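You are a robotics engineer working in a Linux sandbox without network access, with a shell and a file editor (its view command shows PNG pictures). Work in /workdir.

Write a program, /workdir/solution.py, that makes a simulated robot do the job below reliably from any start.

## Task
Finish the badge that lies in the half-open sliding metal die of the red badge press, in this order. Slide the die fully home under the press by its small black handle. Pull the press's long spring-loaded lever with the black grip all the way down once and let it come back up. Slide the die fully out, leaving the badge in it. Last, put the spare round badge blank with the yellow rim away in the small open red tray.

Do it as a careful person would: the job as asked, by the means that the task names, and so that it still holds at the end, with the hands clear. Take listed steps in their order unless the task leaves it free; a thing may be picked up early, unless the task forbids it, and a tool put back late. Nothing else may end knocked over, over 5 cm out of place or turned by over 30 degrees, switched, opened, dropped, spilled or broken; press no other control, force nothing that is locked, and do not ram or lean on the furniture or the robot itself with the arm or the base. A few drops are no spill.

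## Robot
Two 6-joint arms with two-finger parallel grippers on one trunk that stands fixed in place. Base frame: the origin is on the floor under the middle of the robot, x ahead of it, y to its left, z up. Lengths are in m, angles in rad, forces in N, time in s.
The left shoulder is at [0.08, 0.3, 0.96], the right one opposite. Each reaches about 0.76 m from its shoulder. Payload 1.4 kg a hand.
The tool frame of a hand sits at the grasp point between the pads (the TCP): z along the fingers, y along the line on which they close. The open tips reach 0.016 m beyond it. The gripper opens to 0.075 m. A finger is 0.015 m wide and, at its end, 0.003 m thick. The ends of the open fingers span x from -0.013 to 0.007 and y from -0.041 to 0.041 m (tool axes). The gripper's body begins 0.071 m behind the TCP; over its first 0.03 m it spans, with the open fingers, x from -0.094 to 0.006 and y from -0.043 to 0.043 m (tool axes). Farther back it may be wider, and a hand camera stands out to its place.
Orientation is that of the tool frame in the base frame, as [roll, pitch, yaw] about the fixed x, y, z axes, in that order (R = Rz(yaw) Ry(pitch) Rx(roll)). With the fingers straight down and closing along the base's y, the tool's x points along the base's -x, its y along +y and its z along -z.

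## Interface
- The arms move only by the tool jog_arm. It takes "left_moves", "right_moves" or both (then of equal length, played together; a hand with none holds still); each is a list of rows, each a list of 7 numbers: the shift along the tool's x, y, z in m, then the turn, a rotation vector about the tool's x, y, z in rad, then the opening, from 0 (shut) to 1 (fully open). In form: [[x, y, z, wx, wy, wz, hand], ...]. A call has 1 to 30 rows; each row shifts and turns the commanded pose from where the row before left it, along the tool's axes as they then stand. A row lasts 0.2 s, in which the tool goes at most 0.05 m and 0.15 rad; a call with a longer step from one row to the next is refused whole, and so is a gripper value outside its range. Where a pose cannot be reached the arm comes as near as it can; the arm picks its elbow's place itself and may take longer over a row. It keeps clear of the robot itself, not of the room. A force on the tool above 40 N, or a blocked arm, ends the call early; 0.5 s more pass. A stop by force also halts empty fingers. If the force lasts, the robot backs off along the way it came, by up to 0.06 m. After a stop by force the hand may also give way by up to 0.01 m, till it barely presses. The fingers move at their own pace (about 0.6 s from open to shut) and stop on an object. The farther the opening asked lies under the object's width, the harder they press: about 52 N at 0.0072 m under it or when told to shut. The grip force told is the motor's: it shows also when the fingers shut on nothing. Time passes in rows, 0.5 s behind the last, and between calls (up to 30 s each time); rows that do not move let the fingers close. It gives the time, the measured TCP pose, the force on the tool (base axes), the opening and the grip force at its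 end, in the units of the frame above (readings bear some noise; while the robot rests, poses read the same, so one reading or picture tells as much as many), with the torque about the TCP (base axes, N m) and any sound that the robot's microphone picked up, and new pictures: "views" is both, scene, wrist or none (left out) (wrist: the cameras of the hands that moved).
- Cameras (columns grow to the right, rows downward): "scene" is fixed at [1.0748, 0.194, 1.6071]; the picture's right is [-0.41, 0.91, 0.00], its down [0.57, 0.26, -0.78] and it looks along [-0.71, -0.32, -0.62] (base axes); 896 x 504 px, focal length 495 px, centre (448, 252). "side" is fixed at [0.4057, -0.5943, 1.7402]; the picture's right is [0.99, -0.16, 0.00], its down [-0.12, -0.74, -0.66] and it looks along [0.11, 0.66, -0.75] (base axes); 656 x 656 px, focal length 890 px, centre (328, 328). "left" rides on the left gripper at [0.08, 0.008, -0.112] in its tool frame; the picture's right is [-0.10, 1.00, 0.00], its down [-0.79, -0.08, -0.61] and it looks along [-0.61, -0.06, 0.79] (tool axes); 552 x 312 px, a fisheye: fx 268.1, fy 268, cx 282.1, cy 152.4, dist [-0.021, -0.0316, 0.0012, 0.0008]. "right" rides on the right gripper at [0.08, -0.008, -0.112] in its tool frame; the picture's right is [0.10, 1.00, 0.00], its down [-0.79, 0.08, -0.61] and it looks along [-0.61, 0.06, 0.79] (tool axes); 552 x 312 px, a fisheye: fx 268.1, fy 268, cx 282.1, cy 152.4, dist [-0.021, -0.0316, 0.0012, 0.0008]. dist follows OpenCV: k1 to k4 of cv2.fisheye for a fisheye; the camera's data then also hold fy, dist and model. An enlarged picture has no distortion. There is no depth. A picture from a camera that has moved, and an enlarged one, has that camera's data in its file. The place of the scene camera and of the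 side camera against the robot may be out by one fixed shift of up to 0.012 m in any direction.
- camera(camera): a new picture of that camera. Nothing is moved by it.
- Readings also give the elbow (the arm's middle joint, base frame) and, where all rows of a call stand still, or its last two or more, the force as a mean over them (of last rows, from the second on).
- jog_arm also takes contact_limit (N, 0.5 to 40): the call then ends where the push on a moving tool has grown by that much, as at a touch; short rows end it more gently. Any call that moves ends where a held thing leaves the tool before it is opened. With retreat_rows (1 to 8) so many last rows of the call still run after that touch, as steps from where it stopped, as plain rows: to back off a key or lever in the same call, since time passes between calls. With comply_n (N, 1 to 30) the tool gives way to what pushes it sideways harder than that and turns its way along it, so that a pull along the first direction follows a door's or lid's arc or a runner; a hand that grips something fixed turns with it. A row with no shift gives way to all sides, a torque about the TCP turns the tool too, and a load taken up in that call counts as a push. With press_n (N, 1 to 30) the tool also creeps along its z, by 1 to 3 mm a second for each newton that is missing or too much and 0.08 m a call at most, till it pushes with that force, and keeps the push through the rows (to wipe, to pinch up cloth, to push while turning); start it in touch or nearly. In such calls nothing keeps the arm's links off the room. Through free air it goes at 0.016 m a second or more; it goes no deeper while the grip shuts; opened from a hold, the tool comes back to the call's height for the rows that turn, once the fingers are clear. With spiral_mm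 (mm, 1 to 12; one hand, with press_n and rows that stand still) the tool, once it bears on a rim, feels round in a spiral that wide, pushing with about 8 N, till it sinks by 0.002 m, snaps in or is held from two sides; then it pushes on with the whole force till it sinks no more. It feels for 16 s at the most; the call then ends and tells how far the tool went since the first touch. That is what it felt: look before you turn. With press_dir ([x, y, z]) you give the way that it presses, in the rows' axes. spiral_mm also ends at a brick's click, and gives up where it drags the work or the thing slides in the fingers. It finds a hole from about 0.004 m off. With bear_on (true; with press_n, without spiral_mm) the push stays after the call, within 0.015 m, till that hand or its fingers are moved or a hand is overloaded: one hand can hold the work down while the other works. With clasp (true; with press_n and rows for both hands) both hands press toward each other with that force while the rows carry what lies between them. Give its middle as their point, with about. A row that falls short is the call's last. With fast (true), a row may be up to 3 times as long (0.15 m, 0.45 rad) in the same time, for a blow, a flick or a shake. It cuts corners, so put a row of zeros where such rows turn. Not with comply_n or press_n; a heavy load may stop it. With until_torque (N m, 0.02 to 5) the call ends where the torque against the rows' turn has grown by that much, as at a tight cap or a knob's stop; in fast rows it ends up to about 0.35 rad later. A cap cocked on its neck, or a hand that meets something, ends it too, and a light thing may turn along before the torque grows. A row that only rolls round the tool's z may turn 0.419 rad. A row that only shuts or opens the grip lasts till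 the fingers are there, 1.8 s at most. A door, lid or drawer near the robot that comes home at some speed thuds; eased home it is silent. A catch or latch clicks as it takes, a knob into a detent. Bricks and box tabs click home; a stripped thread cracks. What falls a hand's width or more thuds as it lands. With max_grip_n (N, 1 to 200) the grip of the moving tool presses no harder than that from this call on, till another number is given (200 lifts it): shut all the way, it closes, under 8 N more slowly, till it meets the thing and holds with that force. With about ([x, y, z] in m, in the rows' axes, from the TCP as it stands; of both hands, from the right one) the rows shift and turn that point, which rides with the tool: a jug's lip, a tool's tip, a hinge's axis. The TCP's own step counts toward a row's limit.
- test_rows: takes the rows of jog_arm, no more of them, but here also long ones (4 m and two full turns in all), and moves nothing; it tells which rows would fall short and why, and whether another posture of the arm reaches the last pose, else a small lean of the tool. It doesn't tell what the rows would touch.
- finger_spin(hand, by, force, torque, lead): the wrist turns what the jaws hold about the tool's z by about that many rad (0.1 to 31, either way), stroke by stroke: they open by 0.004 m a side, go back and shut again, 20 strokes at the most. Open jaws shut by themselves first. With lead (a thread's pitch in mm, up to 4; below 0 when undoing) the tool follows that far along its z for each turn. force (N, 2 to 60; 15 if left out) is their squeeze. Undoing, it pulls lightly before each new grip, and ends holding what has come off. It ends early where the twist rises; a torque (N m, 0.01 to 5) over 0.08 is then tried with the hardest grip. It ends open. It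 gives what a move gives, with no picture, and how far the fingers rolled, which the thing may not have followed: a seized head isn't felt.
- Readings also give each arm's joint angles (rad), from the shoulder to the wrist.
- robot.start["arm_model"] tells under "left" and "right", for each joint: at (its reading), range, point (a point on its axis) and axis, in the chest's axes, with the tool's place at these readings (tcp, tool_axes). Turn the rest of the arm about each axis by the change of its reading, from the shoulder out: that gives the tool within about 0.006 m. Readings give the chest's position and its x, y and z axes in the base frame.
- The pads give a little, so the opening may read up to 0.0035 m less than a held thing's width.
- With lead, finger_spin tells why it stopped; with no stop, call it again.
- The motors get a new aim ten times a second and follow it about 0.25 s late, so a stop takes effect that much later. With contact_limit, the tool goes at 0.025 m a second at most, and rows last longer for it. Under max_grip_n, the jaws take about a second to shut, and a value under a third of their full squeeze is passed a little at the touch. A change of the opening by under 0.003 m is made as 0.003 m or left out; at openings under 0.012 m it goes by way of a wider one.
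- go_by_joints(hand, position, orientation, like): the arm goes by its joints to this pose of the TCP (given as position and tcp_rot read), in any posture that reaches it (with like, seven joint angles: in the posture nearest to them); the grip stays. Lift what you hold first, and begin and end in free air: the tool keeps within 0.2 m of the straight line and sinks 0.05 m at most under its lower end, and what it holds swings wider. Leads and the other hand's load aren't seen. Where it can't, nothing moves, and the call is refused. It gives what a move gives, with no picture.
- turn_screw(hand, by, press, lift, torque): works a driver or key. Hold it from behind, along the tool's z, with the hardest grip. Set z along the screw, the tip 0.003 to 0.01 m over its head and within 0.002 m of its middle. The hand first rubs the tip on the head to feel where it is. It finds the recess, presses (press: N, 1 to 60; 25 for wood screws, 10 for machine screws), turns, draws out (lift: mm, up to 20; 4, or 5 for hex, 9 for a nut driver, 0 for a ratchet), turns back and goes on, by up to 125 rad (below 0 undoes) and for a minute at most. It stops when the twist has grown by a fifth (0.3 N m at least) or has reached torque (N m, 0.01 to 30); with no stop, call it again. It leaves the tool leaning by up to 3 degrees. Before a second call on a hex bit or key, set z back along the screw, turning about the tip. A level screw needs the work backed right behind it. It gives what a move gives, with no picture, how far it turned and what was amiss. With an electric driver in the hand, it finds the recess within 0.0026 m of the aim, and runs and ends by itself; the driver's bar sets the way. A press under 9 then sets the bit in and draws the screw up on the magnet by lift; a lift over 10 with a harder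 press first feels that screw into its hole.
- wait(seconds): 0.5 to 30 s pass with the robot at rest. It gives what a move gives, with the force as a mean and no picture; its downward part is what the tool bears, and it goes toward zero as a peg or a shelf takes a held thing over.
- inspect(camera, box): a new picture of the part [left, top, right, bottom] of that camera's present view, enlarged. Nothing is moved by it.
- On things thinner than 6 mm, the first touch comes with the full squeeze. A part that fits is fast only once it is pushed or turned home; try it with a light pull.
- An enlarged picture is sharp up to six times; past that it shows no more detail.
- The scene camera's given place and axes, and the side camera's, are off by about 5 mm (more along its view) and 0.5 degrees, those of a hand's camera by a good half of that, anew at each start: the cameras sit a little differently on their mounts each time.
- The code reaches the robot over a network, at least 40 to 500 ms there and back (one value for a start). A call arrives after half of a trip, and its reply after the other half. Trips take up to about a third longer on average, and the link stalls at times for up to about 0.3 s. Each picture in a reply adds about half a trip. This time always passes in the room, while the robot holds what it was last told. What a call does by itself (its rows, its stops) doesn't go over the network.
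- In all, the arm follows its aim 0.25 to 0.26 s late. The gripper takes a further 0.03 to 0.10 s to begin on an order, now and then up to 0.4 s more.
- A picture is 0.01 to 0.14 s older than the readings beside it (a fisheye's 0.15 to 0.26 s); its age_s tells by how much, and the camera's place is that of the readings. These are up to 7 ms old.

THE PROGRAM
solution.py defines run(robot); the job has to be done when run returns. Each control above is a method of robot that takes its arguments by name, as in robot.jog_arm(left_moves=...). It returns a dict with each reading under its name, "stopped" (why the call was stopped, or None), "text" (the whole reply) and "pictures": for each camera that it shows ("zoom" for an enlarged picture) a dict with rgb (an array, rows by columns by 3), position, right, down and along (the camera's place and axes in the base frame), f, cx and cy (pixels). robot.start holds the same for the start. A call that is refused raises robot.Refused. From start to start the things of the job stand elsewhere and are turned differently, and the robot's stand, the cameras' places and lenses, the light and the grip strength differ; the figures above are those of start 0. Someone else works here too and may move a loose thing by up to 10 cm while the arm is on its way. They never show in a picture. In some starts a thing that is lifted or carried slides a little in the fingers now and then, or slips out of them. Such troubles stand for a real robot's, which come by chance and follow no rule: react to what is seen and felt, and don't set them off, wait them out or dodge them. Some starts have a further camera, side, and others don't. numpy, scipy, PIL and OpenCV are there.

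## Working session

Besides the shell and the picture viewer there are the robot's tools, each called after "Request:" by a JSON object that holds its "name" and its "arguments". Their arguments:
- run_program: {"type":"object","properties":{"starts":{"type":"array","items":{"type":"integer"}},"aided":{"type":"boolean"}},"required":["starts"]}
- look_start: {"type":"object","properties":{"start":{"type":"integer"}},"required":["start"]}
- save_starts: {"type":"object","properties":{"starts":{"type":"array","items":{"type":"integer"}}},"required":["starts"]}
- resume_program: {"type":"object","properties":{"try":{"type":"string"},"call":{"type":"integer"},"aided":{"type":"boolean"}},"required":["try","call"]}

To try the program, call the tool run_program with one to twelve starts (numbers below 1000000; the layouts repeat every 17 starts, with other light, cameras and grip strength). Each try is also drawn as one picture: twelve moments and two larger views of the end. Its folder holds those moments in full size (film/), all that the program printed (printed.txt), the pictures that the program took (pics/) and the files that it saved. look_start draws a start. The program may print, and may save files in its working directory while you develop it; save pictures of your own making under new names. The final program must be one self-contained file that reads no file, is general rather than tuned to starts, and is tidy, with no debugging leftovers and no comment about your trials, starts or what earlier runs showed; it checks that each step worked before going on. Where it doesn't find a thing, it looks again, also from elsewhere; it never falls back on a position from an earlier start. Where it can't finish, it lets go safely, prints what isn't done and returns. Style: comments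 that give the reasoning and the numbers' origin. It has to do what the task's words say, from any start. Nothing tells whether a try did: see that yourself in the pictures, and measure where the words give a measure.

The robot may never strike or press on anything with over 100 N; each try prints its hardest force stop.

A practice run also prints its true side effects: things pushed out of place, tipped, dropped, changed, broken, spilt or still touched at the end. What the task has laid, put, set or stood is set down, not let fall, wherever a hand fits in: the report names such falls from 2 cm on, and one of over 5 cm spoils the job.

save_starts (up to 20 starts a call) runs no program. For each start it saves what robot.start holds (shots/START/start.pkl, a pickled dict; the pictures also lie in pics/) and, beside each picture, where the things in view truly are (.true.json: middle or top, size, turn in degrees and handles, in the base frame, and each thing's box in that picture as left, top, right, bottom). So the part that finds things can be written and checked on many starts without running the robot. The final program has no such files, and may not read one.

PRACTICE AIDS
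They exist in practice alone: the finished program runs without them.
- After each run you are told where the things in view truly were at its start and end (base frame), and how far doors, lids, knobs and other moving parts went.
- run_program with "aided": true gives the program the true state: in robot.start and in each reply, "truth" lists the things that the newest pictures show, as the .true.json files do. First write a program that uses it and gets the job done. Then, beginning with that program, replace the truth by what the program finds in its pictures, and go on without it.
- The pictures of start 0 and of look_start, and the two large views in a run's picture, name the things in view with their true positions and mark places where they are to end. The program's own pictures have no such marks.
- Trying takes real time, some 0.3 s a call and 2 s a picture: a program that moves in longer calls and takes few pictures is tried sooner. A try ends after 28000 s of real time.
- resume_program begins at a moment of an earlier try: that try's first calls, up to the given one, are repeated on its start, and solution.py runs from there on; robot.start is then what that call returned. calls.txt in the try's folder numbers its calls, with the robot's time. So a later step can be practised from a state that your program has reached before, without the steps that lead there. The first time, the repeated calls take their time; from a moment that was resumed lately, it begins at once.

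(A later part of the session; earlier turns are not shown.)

Request:
{"name": "run_program", "arguments": {"starts": [1003,20417,33851,470122,58236,612909,7345,888001,9160,150774]}}

```text
start 1003: the program ran to its end; ended at 133 s after 98 calls; force stops 0; side effects: none; picture: runs/026_start1003/film.png
truly, at the start (base frame, m): badge die middle [0.657, -0.176, 0.773], slid to 0.05 (shut 0.0, open 0.085); badge press lever middle [0.66, -0.179, 1.045], turned to -0.0 degrees (shut 0.0, open 60.0); badge blank middle [0.354, 0.036, 0.753], turned -168.0 degrees; badge tin middle [0.542, 0.03, 0.765], turned 110.0 degrees; badge blank middle [0.655, 0.344, 0.753], turned -45.0 degrees; badge blank middle [0.661, -0.18, 0.784], turned -45.0 degrees; press ram middle [0.697, -0.216, 0.828], slid to 0.0 (shut -0.001, open 0.022); half deck middle [0.718, 0.153, 0.756], turned -139.0 degrees; half deck middle [0.824, 0.259, 0.756], turned -131.0 degrees
truly, at the end (base frame, m): badge die middle [0.632, -0.151, 0.773], slid to 0.085 (shut 0.0, open 0.085); badge press lever middle [0.66, -0.179, 1.045], turned to -0.0 degrees (shut 0.0, open 60.0); badge blank middle [0.542, 0.033, 0.757], turned -154.0 degrees; badge tin middle [0.542, 0.03, 0.765], turned 110.0 degrees; badge blank middle [0.655, 0.344, 0.753], turned -45.0 degrees; badge blank middle [0.636, -0.156, 0.784], turned -45.0 degrees; press ram middle [0.697, -0.216, 0.828], slid to 0.0 (shut -0.001, open 0.022); half deck middle [0.718, 0.153, 0.756], turned -139.0 degrees; half deck middle [0.824, 0.259, 0.756], turned -131.0 degrees
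truly, parts that move: badge die slides from 0 (shut) to 85 (open) mm: 50 at the start, -0 to 85 on the way, 85 at the end; badge press lever turns from 0 (shut) to 60 (open) degrees: -0 at the start, -0 to 57.4 on the way, -0 at the end; press ram slides from -1 (shut) to 22 (open) mm: 0 at the start, 0 to 19.1 on the way, 0 at the end; card shuffler run button slides from 0 (shut) to 3 (open) mm: -0 at the start, -0 to -0 on the way, -0 at the end; shuffler drawer slides from 0 (shut) to 105 (open) mm: 0 at the start, 0 to 0 on the way, 0 at the end; card shuffler battery cover turns from 0 (shut) to 110 (open) degrees: -0 at the start, -0 to -0 on the way, -0 at the end; night drawer slides from 0 (shut) to 270 (open) mm: 0 at the start, 0 to 0 on the way, 0 at the end
Done: slide the die home
Done: pull the lever
Done: slide the die out
Done: put the blank in the tray

start 20417: the program ran to its end; ended at 152 s after 94 calls; force stops 0; side effects: none; picture: runs/026_start20417/film.png
truly, at the start (base frame, m): badge die middle [0.657, -0.176, 0.773], slid to 0.05 (shut 0.0, open 0.085); badge press lever middle [0.66, -0.179, 1.045], turned to -0.0 degrees (shut 0.0, open 60.0); badge blank middle [0.354, 0.036, 0.753], turned -168.0 degrees; badge tin middle [0.542, 0.03, 0.765], turned 110.0 degrees; badge blank middle [0.655, 0.344, 0.753], turned -45.0 degrees; badge blank middle [0.661, -0.18, 0.784], turned -45.0 degrees; press ram middle [0.697, -0.216, 0.828], slid to 0.0 (shut -0.001, open 0.022); half deck middle [0.718, 0.153, 0.756], turned -139.0 degrees; half deck middle [0.824, 0.259, 0.756], turned -131.0 degrees
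truly, at the end (base frame, m): badge die middle [0.632, -0.151, 0.773], slid to 0.085 (shut 0.0, open 0.085); badge press lever middle [0.66, -0.179, 1.045], turned to -0.0 degrees (shut 0.0, open 60.0); badge blank middle [0.542, 0.033, 0.757], turned -154.0 degrees; badge tin middle [0.542, 0.03, 0.765], turned 110.0 degrees; badge blank middle [0.655, 0.344, 0.753], turned -45.0 degrees; badge blank middle [0.637, -0.156, 0.784], turned -45.0 degrees; press ram middle [0.697, -0.216, 0.828], slid to 0.0 (shut -0.001, open 0.022); half deck middle [0.718, 0.153, 0.756], turned -139.0 degrees; half deck middle [0.824, 0.259, 0.756], turned -131.0 degrees
truly, parts that move: badge die slides from 0 (shut) to 85 (open) mm: 50 at the start, -0 to 85 on the way, 85 at the end; badge press lever turns from 0 (shut) to 60 (open) degrees: -0 at the start, -0 to 57.4 on the way, -0 at the end; press ram slides from -1 (shut) to 22 (open) mm: 0 at the start, 0 to 19.1 on the way, 0 at the end; card shuffler run button slides from 0 (shut) to 3 (open) mm: -0 at the start, -0 to -0 on the way, -0 at the end; shuffler drawer slides from 0 (shut) to 105 (open) mm: 0 at the start, 0 to 0 on the way, 0 at the end; card shuffler battery cover turns from 0 (shut) to 110 (open) degrees: -0 at the start, -0 to -0 on the way, -0 at the end; night drawer slides from 0 (shut) to 270 (open) mm: 0 at the start, 0 to 0 on the way, 0 at the end
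Done: slide the die home
Done: pull the lever
Done: slide the die out
Done: put the blank in the tray

start 33851: the program ran to its end; ended at 144 s after 95 calls; force stops 0; side effects: none; picture: runs/026_start33851/film.png
truly, at the start (base frame, m): badge die middle [0.586, -0.106, 0.773], slid to 0.05 (shut 0.0, open 0.085); badge press lever middle [0.589, -0.108, 1.045], turned to -0.0 degrees (shut 0.0, open 60.0); badge blank middle [0.392, 0.204, 0.753], turned 44.0 degrees; badge tin middle [0.532, 0.081, 0.765], turned -102.0 degrees; badge blank middle [0.523, 0.396, 0.753], turned -45.0 degrees; half deck middle [0.587, 0.205, 0.756], turned -139.0 degrees; press ram middle [0.626, -0.145, 0.828], slid to 0.0 (shut -0.001, open 0.022); badge blank middle [0.59, -0.11, 0.784], turned -45.0 degrees; half deck middle [0.693, 0.311, 0.756], turned -131.0 degrees; nickel coin middle [0.804, 0.39, 0.755], turned -48.0 degrees
truly, at the end (base frame, m): badge die middle [0.562, -0.081, 0.773], slid to 0.085 (shut 0.0, open 0.085); badge press lever middle [0.589, -0.108, 1.045], turned to -0.0 degrees (shut 0.0, open 60.0); badge blank middle [0.529, 0.08, 0.757], turned 34.0 degrees; badge tin middle [0.532, 0.081, 0.765], turned -102.0 degrees; badge blank middle [0.523, 0.396, 0.753], turned -45.0 degrees; half deck middle [0.587, 0.205, 0.756], turned -139.0 degrees; press ram middle [0.626, -0.145, 0.828], slid to 0.0 (shut -0.001, open 0.022); badge blank middle [0.566, -0.085, 0.784], turned -45.0 degrees; half deck middle [0.693, 0.311, 0.756], turned -131.0 degrees; nickel coin middle [0.804, 0.39, 0.755], turned -48.0 degrees
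truly, parts that move: badge die slides from 0 (shut) to 85 (open) mm: 50 at the start, -0 to 85 on the way, 85 at the end; badge press lever turns from 0 (shut) to 60 (open) degrees: -0 at the start, -0 to 57.4 on the way, -0 at the end; press ram slides from -1 (shut) to 22 (open) mm: 0 at the start, 0 to 19.1 on the way, 0 at the end; card shuffler run button slides from 0 (shut) to 3 (open) mm: -0 at the start, -0 to -0 on the way, -0 at the end; shuffler drawer slides from 0 (shut) to 105 (open) mm: 0 at the start, 0 to 0 on the way, 0 at the end; card shuffler battery cover turns from 0 (shut) to 110 (open) degrees: -0 at the start, -0 to -0 on the way, -0 at the end; counting coin bank zero button slides from 0 (shut) to 3 (open) mm: -0 at the start, -0 to -0 on the way, -0 at the end
Done: slide the die home
Done: pull the lever
Done: slide the die out
Done: put the blank in the tray

start 470122: the program ran to its end; ended at 159 s after 93 calls; force stops 0; side effects: none; picture: runs/026_start470122/film.png
truly, at the start (base frame, m): badge die middle [0.586, -0.106, 0.773], slid to 0.05 (shut 0.0, open 0.085); badge press lever middle [0.589, -0.108, 1.045], turned to -0.0 degrees (shut 0.0, open 60.0); badge blank middle [0.392, 0.204, 0.753], turned 44.0 degrees; badge tin middle [0.532, 0.081, 0.765], turned -102.0 degrees; badge blank middle [0.523, 0.396, 0.753], turned -45.0 degrees; half deck middle [0.587, 0.205, 0.756], turned -139.0 degrees; press ram middle [0.626, -0.145, 0.828], slid to 0.0 (shut -0.001, open 0.022); badge blank middle [0.59, -0.11, 0.784], turned -45.0 degrees; half deck middle [0.693, 0.311, 0.756], turned -131.0 degrees; nickel coin middle [0.804, 0.39, 0.755], turned -48.0 degrees
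truly, at the end (base frame, m): badge die middle [0.562, -0.081, 0.773], slid to 0.085 (shut 0.0, open 0.085); badge press lever middle [0.589, -0.108, 1.045], turned to -0.0 degrees (shut 0.0, open 60.0); badge blank middle [0.529, 0.08, 0.757], turned 33.0 degrees; badge tin middle [0.532, 0.081, 0.765], turned -102.0 degrees; badge blank middle [0.523, 0.396, 0.753], turned -45.0 degrees; half deck middle [0.587, 0.205, 0.756], turned -139.0 degrees; press ram middle [0.626, -0.145, 0.828], slid to 0.0 (shut -0.001, open 0.022); badge blank middle [0.566, -0.085, 0.784], turned -45.0 degrees; half deck middle [0.693, 0.311, 0.756], turned -131.0 degrees; nickel coin middle [0.804, 0.39, 0.755], turned -48.0 degrees
truly, parts that move: badge die slides from 0 (shut) to 85 (open) mm: 50 at the start, -0 to 85 on the way, 85 at the end; badge press lever turns from 0 (shut) to 60 (open) degrees: -0 at the start, -0 to 57.4 on the way, -0 at the end; press ram slides from -1 (shut) to 22 (open) mm: 0 at the start, 0 to 19.1 on the way, 0 at the end; card shuffler run button slides from 0 (shut) to 3 (open) mm: -0 at the start, -0 to -0 on the way, -0 at the end; shuffler drawer slides from 0 (shut) to 105 (open) mm: 0 at the start, 0 to 0 on the way, 0 at the end; card shuffler battery cover turns from 0 (shut) to 110 (open) degrees: -0 at the start, -0 to -0 on the way, -0 at the end; counting coin bank zero button slides from 0 (shut) to 3 (open) mm: -0 at the start, -0 to -0 on the way, -0 at the end
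Done: slide the die home
Done: pull the lever
Done: slide the die out
Done: put the blank in the tray

start 58236: the program ran to its end; ended at 134 s after 93 calls; force stops 0; side effects: none; picture: runs/026_start58236/film.png
truly, at the start (base frame, m): badge die middle [0.622, -0.141, 0.773], slid to 0.05 (shut 0.0, open 0.085); badge press lever middle [0.624, -0.144, 1.045], turned to -0.0 degrees (shut 0.0, open 60.0); badge blank middle [0.262, 0.142, 0.753], turned 71.0 degrees; badge tin middle [0.49, 0.138, 0.765], turned -134.0 degrees; badge blank middle [0.549, 0.371, 0.753], turned -45.0 degrees; half deck middle [0.612, 0.18, 0.756], turned -139.0 degrees; badge blank middle [0.626, -0.145, 0.784], turned -45.0 degrees; press ram middle [0.661, -0.18, 0.828], slid to 0.0 (shut -0.001, open 0.022); half deck middle [0.718, 0.286, 0.756], turned -131.0 degrees
truly, at the end (base frame, m): badge die middle [0.597, -0.116, 0.773], slid to 0.085 (shut 0.0, open 0.085); badge press lever middle [0.624, -0.144, 1.045], turned to -0.0 degrees (shut 0.0, open 60.0); badge blank middle [0.492, 0.138, 0.757], turned 106.0 degrees; badge tin middle [0.49, 0.138, 0.765], turned -133.0 degrees; badge blank middle [0.549, 0.371, 0.753], turned -45.0 degrees; half deck middle [0.612, 0.18, 0.756], turned -139.0 degrees; badge blank middle [0.601, -0.12, 0.784], turned -45.0 degrees; press ram middle [0.661, -0.18, 0.828], slid to 0.0 (shut -0.001, open 0.022); half deck middle [0.718, 0.286, 0.756], turned -131.0 degrees
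truly, parts that move: badge die slides from 0 (shut) to 85 (open) mm: 50 at the start, -0 to 85 on the way, 85 at the end; badge press lever turns from 0 (shut) to 60 (open) degrees: -0 at the start, -0 to 57.4 on the way, -0 at the end; press ram slides from -1 (shut) to 22 (open) mm: 0 at the start, 0 to 19.1 on the way, 0 at the end; card shuffler run button slides from 0 (shut) to 3 (open) mm: -0 at the start, -0 to -0 on the way, -0 at the end; shuffler drawer slides from 0 (shut) to 105 (open) mm: 0 at the start, 0 to 0 on the way, 0 at the end; card shuffler battery cover turns from 0 (shut) to 110 (open) degrees: -0 at the start, -0 to -0 on the way, -0 at the end; night drawer slides from 0 (shut) to 270 (open) mm: 0 at the start, 0 to 0 on the way, 0 at the end
Done: slide the die home
Done: pull the lever
Done: slide the die out
Done: put the blank in the tray

start 612909: the program ran to its end; ended at 124 s after 91 calls; force stops 0; side effects: none; picture: runs/026_start612909/film.png
truly, at the start (base frame, m): badge die middle [0.586, -0.106, 0.773], slid to 0.05 (shut 0.0, open 0.085); badge press lever middle [0.589, -0.108, 1.045], turned to -0.0 degrees (shut 0.0, open 60.0); badge blank middle [0.304, 0.161, 0.753], turned 122.0 degrees; badge tin middle [0.49, 0.069, 0.765], turned -135.0 degrees; half deck middle [0.535, 0.257, 0.756], turned -139.0 degrees; badge blank middle [0.471, 0.448, 0.753], turned -45.0 degrees; press ram middle [0.626, -0.145, 0.828], slid to 0.0 (shut -0.001, open 0.022); half deck middle [0.641, 0.363, 0.756], turned -131.0 degrees; badge blank middle [0.59, -0.11, 0.784], turned -45.0 degrees
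truly, at the end (base frame, m): badge die middle [0.562, -0.081, 0.773], slid to 0.085 (shut 0.0, open 0.085); badge press lever middle [0.589, -0.108, 1.045], turned to -0.0 degrees (shut 0.0, open 60.0); badge blank middle [0.489, 0.07, 0.757], turned 121.0 degrees; badge tin middle [0.49, 0.069, 0.765], turned -135.0 degrees; half deck middle [0.535, 0.257, 0.756], turned -139.0 degrees; badge blank middle [0.471, 0.448, 0.753], turned -45.0 degrees; press ram middle [0.626, -0.145, 0.828], slid to 0.0 (shut -0.001, open 0.022); half deck middle [0.641, 0.363, 0.756], turned -131.0 degrees; badge blank middle [0.566, -0.085, 0.784], turned -45.0 degrees; nickel coin middle [0.804, 0.39, 0.755], turned -48.0 degrees
truly, parts that move: badge die slides from 0 (shut) to 85 (open) mm: 50 at the start, -0 to 85 on the way, 85 at the end; badge press lever turns from 0 (shut) to 60 (open) degrees: -0 at the start, -0 to 57.5 on the way, -0 at the end; press ram slides from -1 (shut) to 22 (open) mm: 0 at the start, 0 to 19.2 on the way, 0 at the end; card shuffler run button slides from 0 (shut) to 3 (open) mm: -0 at the start, -0 to -0 on the way, -0 at the end; shuffler drawer slides from 0 (shut) to 105 (open) mm: 0 at the start, 0 to 0 on the way, 0 at the end; card shuffler battery cover turns from 0 (shut) to 110 (open) degrees: -0 at the start, -0 to -0 on the way, -0 at the end
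Done: slide the die home
Done: pull the lever
Done: slide the die out
Done: put the blank in the tray

start 7345: the program ran to its end; ended at 139 s after 105 calls; force stops 0; side effects: none; picture: runs/026_start7345/film.png
truly, at the start (base frame, m): badge die middle [0.657, -0.106, 0.773], slid to 0.05 (shut 0.0, open 0.085); badge press lever middle [0.66, -0.108, 1.045], turned to -0.0 degrees (shut 0.0, open 60.0); badge blank middle [0.465, 0.059, 0.753], turned 150.0 degrees; badge tin middle [0.586, 0.105, 0.765], turned -79.0 degrees; badge blank middle [0.655, 0.334, 0.753], turned -45.0 degrees; badge blank middle [0.661, -0.11, 0.784], turned -45.0 degrees; press ram middle [0.697, -0.145, 0.828], slid to 0.0 (shut -0.001, open 0.022); half deck middle [0.719, 0.144, 0.756], turned -139.0 degrees; night drawer middle [0.589, 0.218, 0.489], slid to 0.0 (shut 0.0, open 0.27)
truly, at the end (base frame, m): badge die middle [0.632, -0.081, 0.773], slid to 0.085 (shut 0.0, open 0.085); badge press lever middle [0.66, -0.108, 1.045], turned to -0.0 degrees (shut 0.0, open 60.0); badge blank middle [0.584, 0.108, 0.757], turned 149.0 degrees; badge tin middle [0.586, 0.105, 0.765], turned -79.0 degrees; badge blank middle [0.655, 0.334, 0.753], turned -45.0 degrees; badge blank middle [0.636, -0.085, 0.784], turned -45.0 degrees; press ram middle [0.697, -0.145, 0.828], slid to 0.0 (shut -0.001, open 0.022); half deck middle [0.719, 0.144, 0.756], turned -139.0 degrees; night drawer middle [0.589, 0.218, 0.489], slid to 0.0 (shut 0.0, open 0.27); half deck middle [0.825, 0.25, 0.756], turned -131.0 degrees
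truly, parts that move: badge die slides from 0 (shut) to 85 (open) mm: 50 at the start, -0 to 85 on the way, 85 at the end; badge press lever turns from 0 (shut) to 60 (open) degrees: -0 at the start, -0 to 57.4 on the way, -0 at the end; press ram slides from -1 (shut) to 22 (open) mm: 0 at the start, 0 to 19.1 on the way, 0 at the end; night drawer slides from 0 (shut) to 270 (open) mm: 0 at the start, 0 to 0 on the way, 0 at the end; card shuffler run button slides from 0 (shut) to 3 (open) mm: -0 at the start, -0 to -0 on the way, -0 at the end; shuffler drawer slides from 0 (shut) to 105 (open) mm: 0 at the start, 0 to 0 on the way, 0 at the end; card shuffler battery cover turns from 0 (shut) to 110 (open) degrees: -0 at the start, -0 to -0 on the way, -0 at the end; counting coin bank zero button slides from 0 (shut) to 3 (open) mm: -0 at the start, -0 to -0 on the way, -0 at the end
Done: slide the die home
Done: pull the lever
Done: slide the die out
Done: put the blank in the tray

start 888001: the program ran to its end; ended at 143 s after 94 calls; force stops 0; side effects: none; picture: runs/026_start888001/film.png
truly, at the start (base frame, m): badge die middle [0.657, -0.176, 0.773], slid to 0.05 (shut 0.0, open 0.085); badge press lever middle [0.66, -0.179, 1.045], turned to -0.0 degrees (shut 0.0, open 60.0); badge blank middle [0.414, 0.1, 0.753], turned -89.0 degrees; badge tin middle [0.595, 0.013, 0.765], turned 128.0 degrees; badge blank middle [0.658, 0.261, 0.753], turned -45.0 degrees; badge blank middle [0.661, -0.18, 0.784], turned -45.0 degrees; press ram middle [0.697, -0.216, 0.828], slid to 0.0 (shut -0.001, open 0.022); half deck middle [0.722, 0.07, 0.756], turned -139.0 degrees
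truly, at the end (base frame, m): badge die middle [0.632, -0.151, 0.773], slid to 0.085 (shut 0.0, open 0.085); badge press lever middle [0.66, -0.179, 1.045], turned to -0.0 degrees (shut 0.0, open 60.0); badge blank middle [0.594, 0.014, 0.757], turned -86.0 degrees; badge tin middle [0.596, 0.013, 0.765], turned 128.0 degrees; badge blank middle [0.658, 0.261, 0.753], turned -45.0 degrees; badge blank middle [0.636, -0.156, 0.784], turned -45.0 degrees; press ram middle [0.697, -0.216, 0.828], slid to 0.0 (shut -0.001, open 0.022); half deck middle [0.722, 0.07, 0.756], turned -139.0 degrees
truly, parts that move: badge die slides from 0 (shut) to 85 (open) mm: 50 at the start, -0 to 85 on the way, 85 at the end; badge press lever turns from 0 (shut) to 60 (open) degrees: -0 at the start, -0 to 57.3 on the way, -0 at the end; press ram slides from -1 (shut) to 22 (open) mm: 0 at the start, 0 to 19.1 on the way, 0 at the end; card shuffler run button slides from 0 (shut) to 3 (open) mm: -0 at the start, -0 to -0 on the way, -0 at the end; shuffler drawer slides from 0 (shut) to 105 (open) mm: 0 at the start, 0 to 0 on the way, 0 at the end; card shuffler battery cover turns from 0 (shut) to 110 (open) degrees: -0 at the start, -0 to -0 on the way, -0 at the end; night drawer slides from 0 (shut) to 270 (open) mm: 0 at the start, 0 to 0 on the way, 0 at the end
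Done: slide the die home
Done: pull the lever
Done: slide the die out
Done: put the blank in the tray

start 9160: the program ran to its end; ended at 151 s after 106 calls; force stops 0; side effects: none; picture: runs/026_start9160/film.png
truly, at the start (base frame, m): badge die middle [0.622, -0.141, 0.773], slid to 0.05 (shut 0.0, open 0.085); badge press lever middle [0.624, -0.144, 1.045], turned to -0.0 degrees (shut 0.0, open 60.0); badge blank middle [0.323, 0.032, 0.753], turned -56.0 degrees; badge tin middle [0.485, -0.03, 0.765], turned -91.0 degrees; badge blank middle [0.601, 0.318, 0.753], turned -45.0 degrees; badge blank middle [0.626, -0.145, 0.784], turned -45.0 degrees; press ram middle [0.661, -0.18, 0.828], slid to 0.0 (shut -0.001, open 0.022); half deck middle [0.665, 0.127, 0.756], turned -139.0 degrees; half deck middle [0.771, 0.233, 0.756], turned -131.0 degrees; night drawer middle [0.553, 0.182, 0.489], slid to 0.0 (shut 0.0, open 0.27)
truly, at the end (base frame, m): badge die middle [0.597, -0.116, 0.773], slid to 0.085 (shut 0.0, open 0.085); badge press lever middle [0.624, -0.144, 1.045], turned to -0.0 degrees (shut 0.0, open 60.0); badge blank middle [0.487, -0.028, 0.757], turned -82.0 degrees; badge tin middle [0.485, -0.029, 0.765], turned -91.0 degrees; badge blank middle [0.601, 0.318, 0.753], turned -45.0 degrees; badge blank middle [0.601, -0.12, 0.784], turned -45.0 degrees; press ram middle [0.661, -0.18, 0.828], slid to 0.0 (shut -0.001, open 0.022); half deck middle [0.665, 0.127, 0.756], turned -139.0 degrees; half deck middle [0.771, 0.233, 0.756], turned -131.0 degrees; night drawer middle [0.553, 0.182, 0.489], slid to 0.0 (shut 0.0, open 0.27)
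truly, parts that move: badge die slides from 0 (shut) to 85 (open) mm: 50 at the start, -0 to 85 on the way, 85 at the end; badge press lever turns from 0 (shut) to 60 (open) degrees: -0 at the start, -0 to 57.3 on the way, -0 at the end; press ram slides from -1 (shut) to 22 (open) mm: 0 at the start, 0 to 19.1 on the way, 0 at the end; night drawer slides from 0 (shut) to 270 (open) mm: 0 at the start, 0 to 0 on the way, 0 at the end; card shuffler run button slides from 0 (shut) to 3 (open) mm: -0 at the start, -0 to -0 on the way, -0 at the end; shuffler drawer slides from 0 (shut) to 105 (open) mm: 0 at the start, 0 to 0 on the way, 0 at the end; card shuffler battery cover turns from 0 (shut) to 110 (open) degrees: -0 at the start, -0 to -0 on the way, -0 at the end
Done: slide the die home
Done: pull the lever
Done: slide the die out
Done: put the blank in the tray

start 150774: the program ran to its end; ended at 143 s after 99 calls; force stops 0; side effects: none; picture: runs/026_start150774/film.png
truly, at the start (base frame, m): badge die middle [0.657, -0.106, 0.773], slid to 0.05 (shut 0.0, open 0.085); badge press lever middle [0.66, -0.108, 1.045], turned to -0.0 degrees (shut 0.0, open 60.0); badge blank middle [0.465, 0.059, 0.753], turned 150.0 degrees; badge tin middle [0.586, 0.105, 0.765], turned -79.0 degrees; badge blank middle [0.655, 0.334, 0.753], turned -45.0 degrees; badge blank middle [0.661, -0.11, 0.784], turned -45.0 degrees; press ram middle [0.697, -0.145, 0.828], slid to 0.0 (shut -0.001, open 0.022); half deck middle [0.719, 0.144, 0.756], turned -139.0 degrees; night drawer middle [0.589, 0.218, 0.489], slid to 0.0 (shut 0.0, open 0.27); half deck middle [0.825, 0.25, 0.756], turned -131.0 degrees
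truly, at the end (base frame, m): badge die middle [0.632, -0.081, 0.773], slid to 0.085 (shut 0.0, open 0.085); badge press lever middle [0.66, -0.108, 1.045], turned to -0.0 degrees (shut 0.0, open 60.0); badge blank middle [0.586, 0.109, 0.757], turned 162.0 degrees; badge tin middle [0.586, 0.105, 0.765], turned -79.0 degrees; badge blank middle [0.655, 0.334, 0.753], turned -45.0 degrees; badge blank middle [0.636, -0.085, 0.784], turned -45.0 degrees; press ram middle [0.697, -0.145, 0.828], slid to 0.0 (shut -0.001, open 0.022); half deck middle [0.719, 0.144, 0.756], turned -139.0 degrees; night drawer middle [0.589, 0.218, 0.489], slid to 0.0 (shut 0.0, open 0.27); half deck middle [0.825, 0.25, 0.756], turned -131.0 degrees
truly, parts that move: badge die slides from 0 (shut) to 85 (open) mm: 50 at the start, -0 to 85 on the way, 85 at the end; badge press lever turns from 0 (shut) to 60 (open) degrees: -0 at the start, -0 to 57.4 on the way, -0 at the end; press ram slides from -1 (shut) to 22 (open) mm: 0 at the start, 0 to 19.1 on the way, 0 at the end; night drawer slides from 0 (shut) to 270 (open) mm: 0 at the start, 0 to 0 on the way, 0 at the end; card shuffler run button slides from 0 (shut) to 3 (open) mm: -0 at the start, -0 to -0 on the way, -0 at the end; shuffler drawer slides from 0 (shut) to 105 (open) mm: 0 at the start, 0 to 0 on the way, 0 at the end; card shuffler battery cover turns from 0 (shut) to 110 (open) degrees: -0 at the start, -0 to -0 on the way, -0 at the end; counting coin bank zero button slides from 0 (shut) to 3 (open) mm: -0 at the start, -0 to -0 on the way, -0 at the end
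Done: slide the die home
Done: pull the lever
Done: slide the die out
Done: put the blank in the tray
```

```bash
cd /workdir; md5sum solution.py runs/026_start1003/solution.py; cat runs/026_start*/printed.txt | sort | uniq -c; for s in runs/026_start*; do [ -e $s/pics/000_side.png ] || echo "no side camera: $s"; done; grep -c -E 'DEBUG|open\(|pickle|\["truth"\]' solution.py
```

```text
dbfacdee6a4ff75e5d8a353e774c6ef0  solution.py
dbfacdee6a4ff75e5d8a353e774c6ef0  runs/026_start1003/solution.py
     10 Done: pull the lever
     10 Done: put the blank in the tray
     10 Done: slide the die home
     10 Done: slide the die out
0
```

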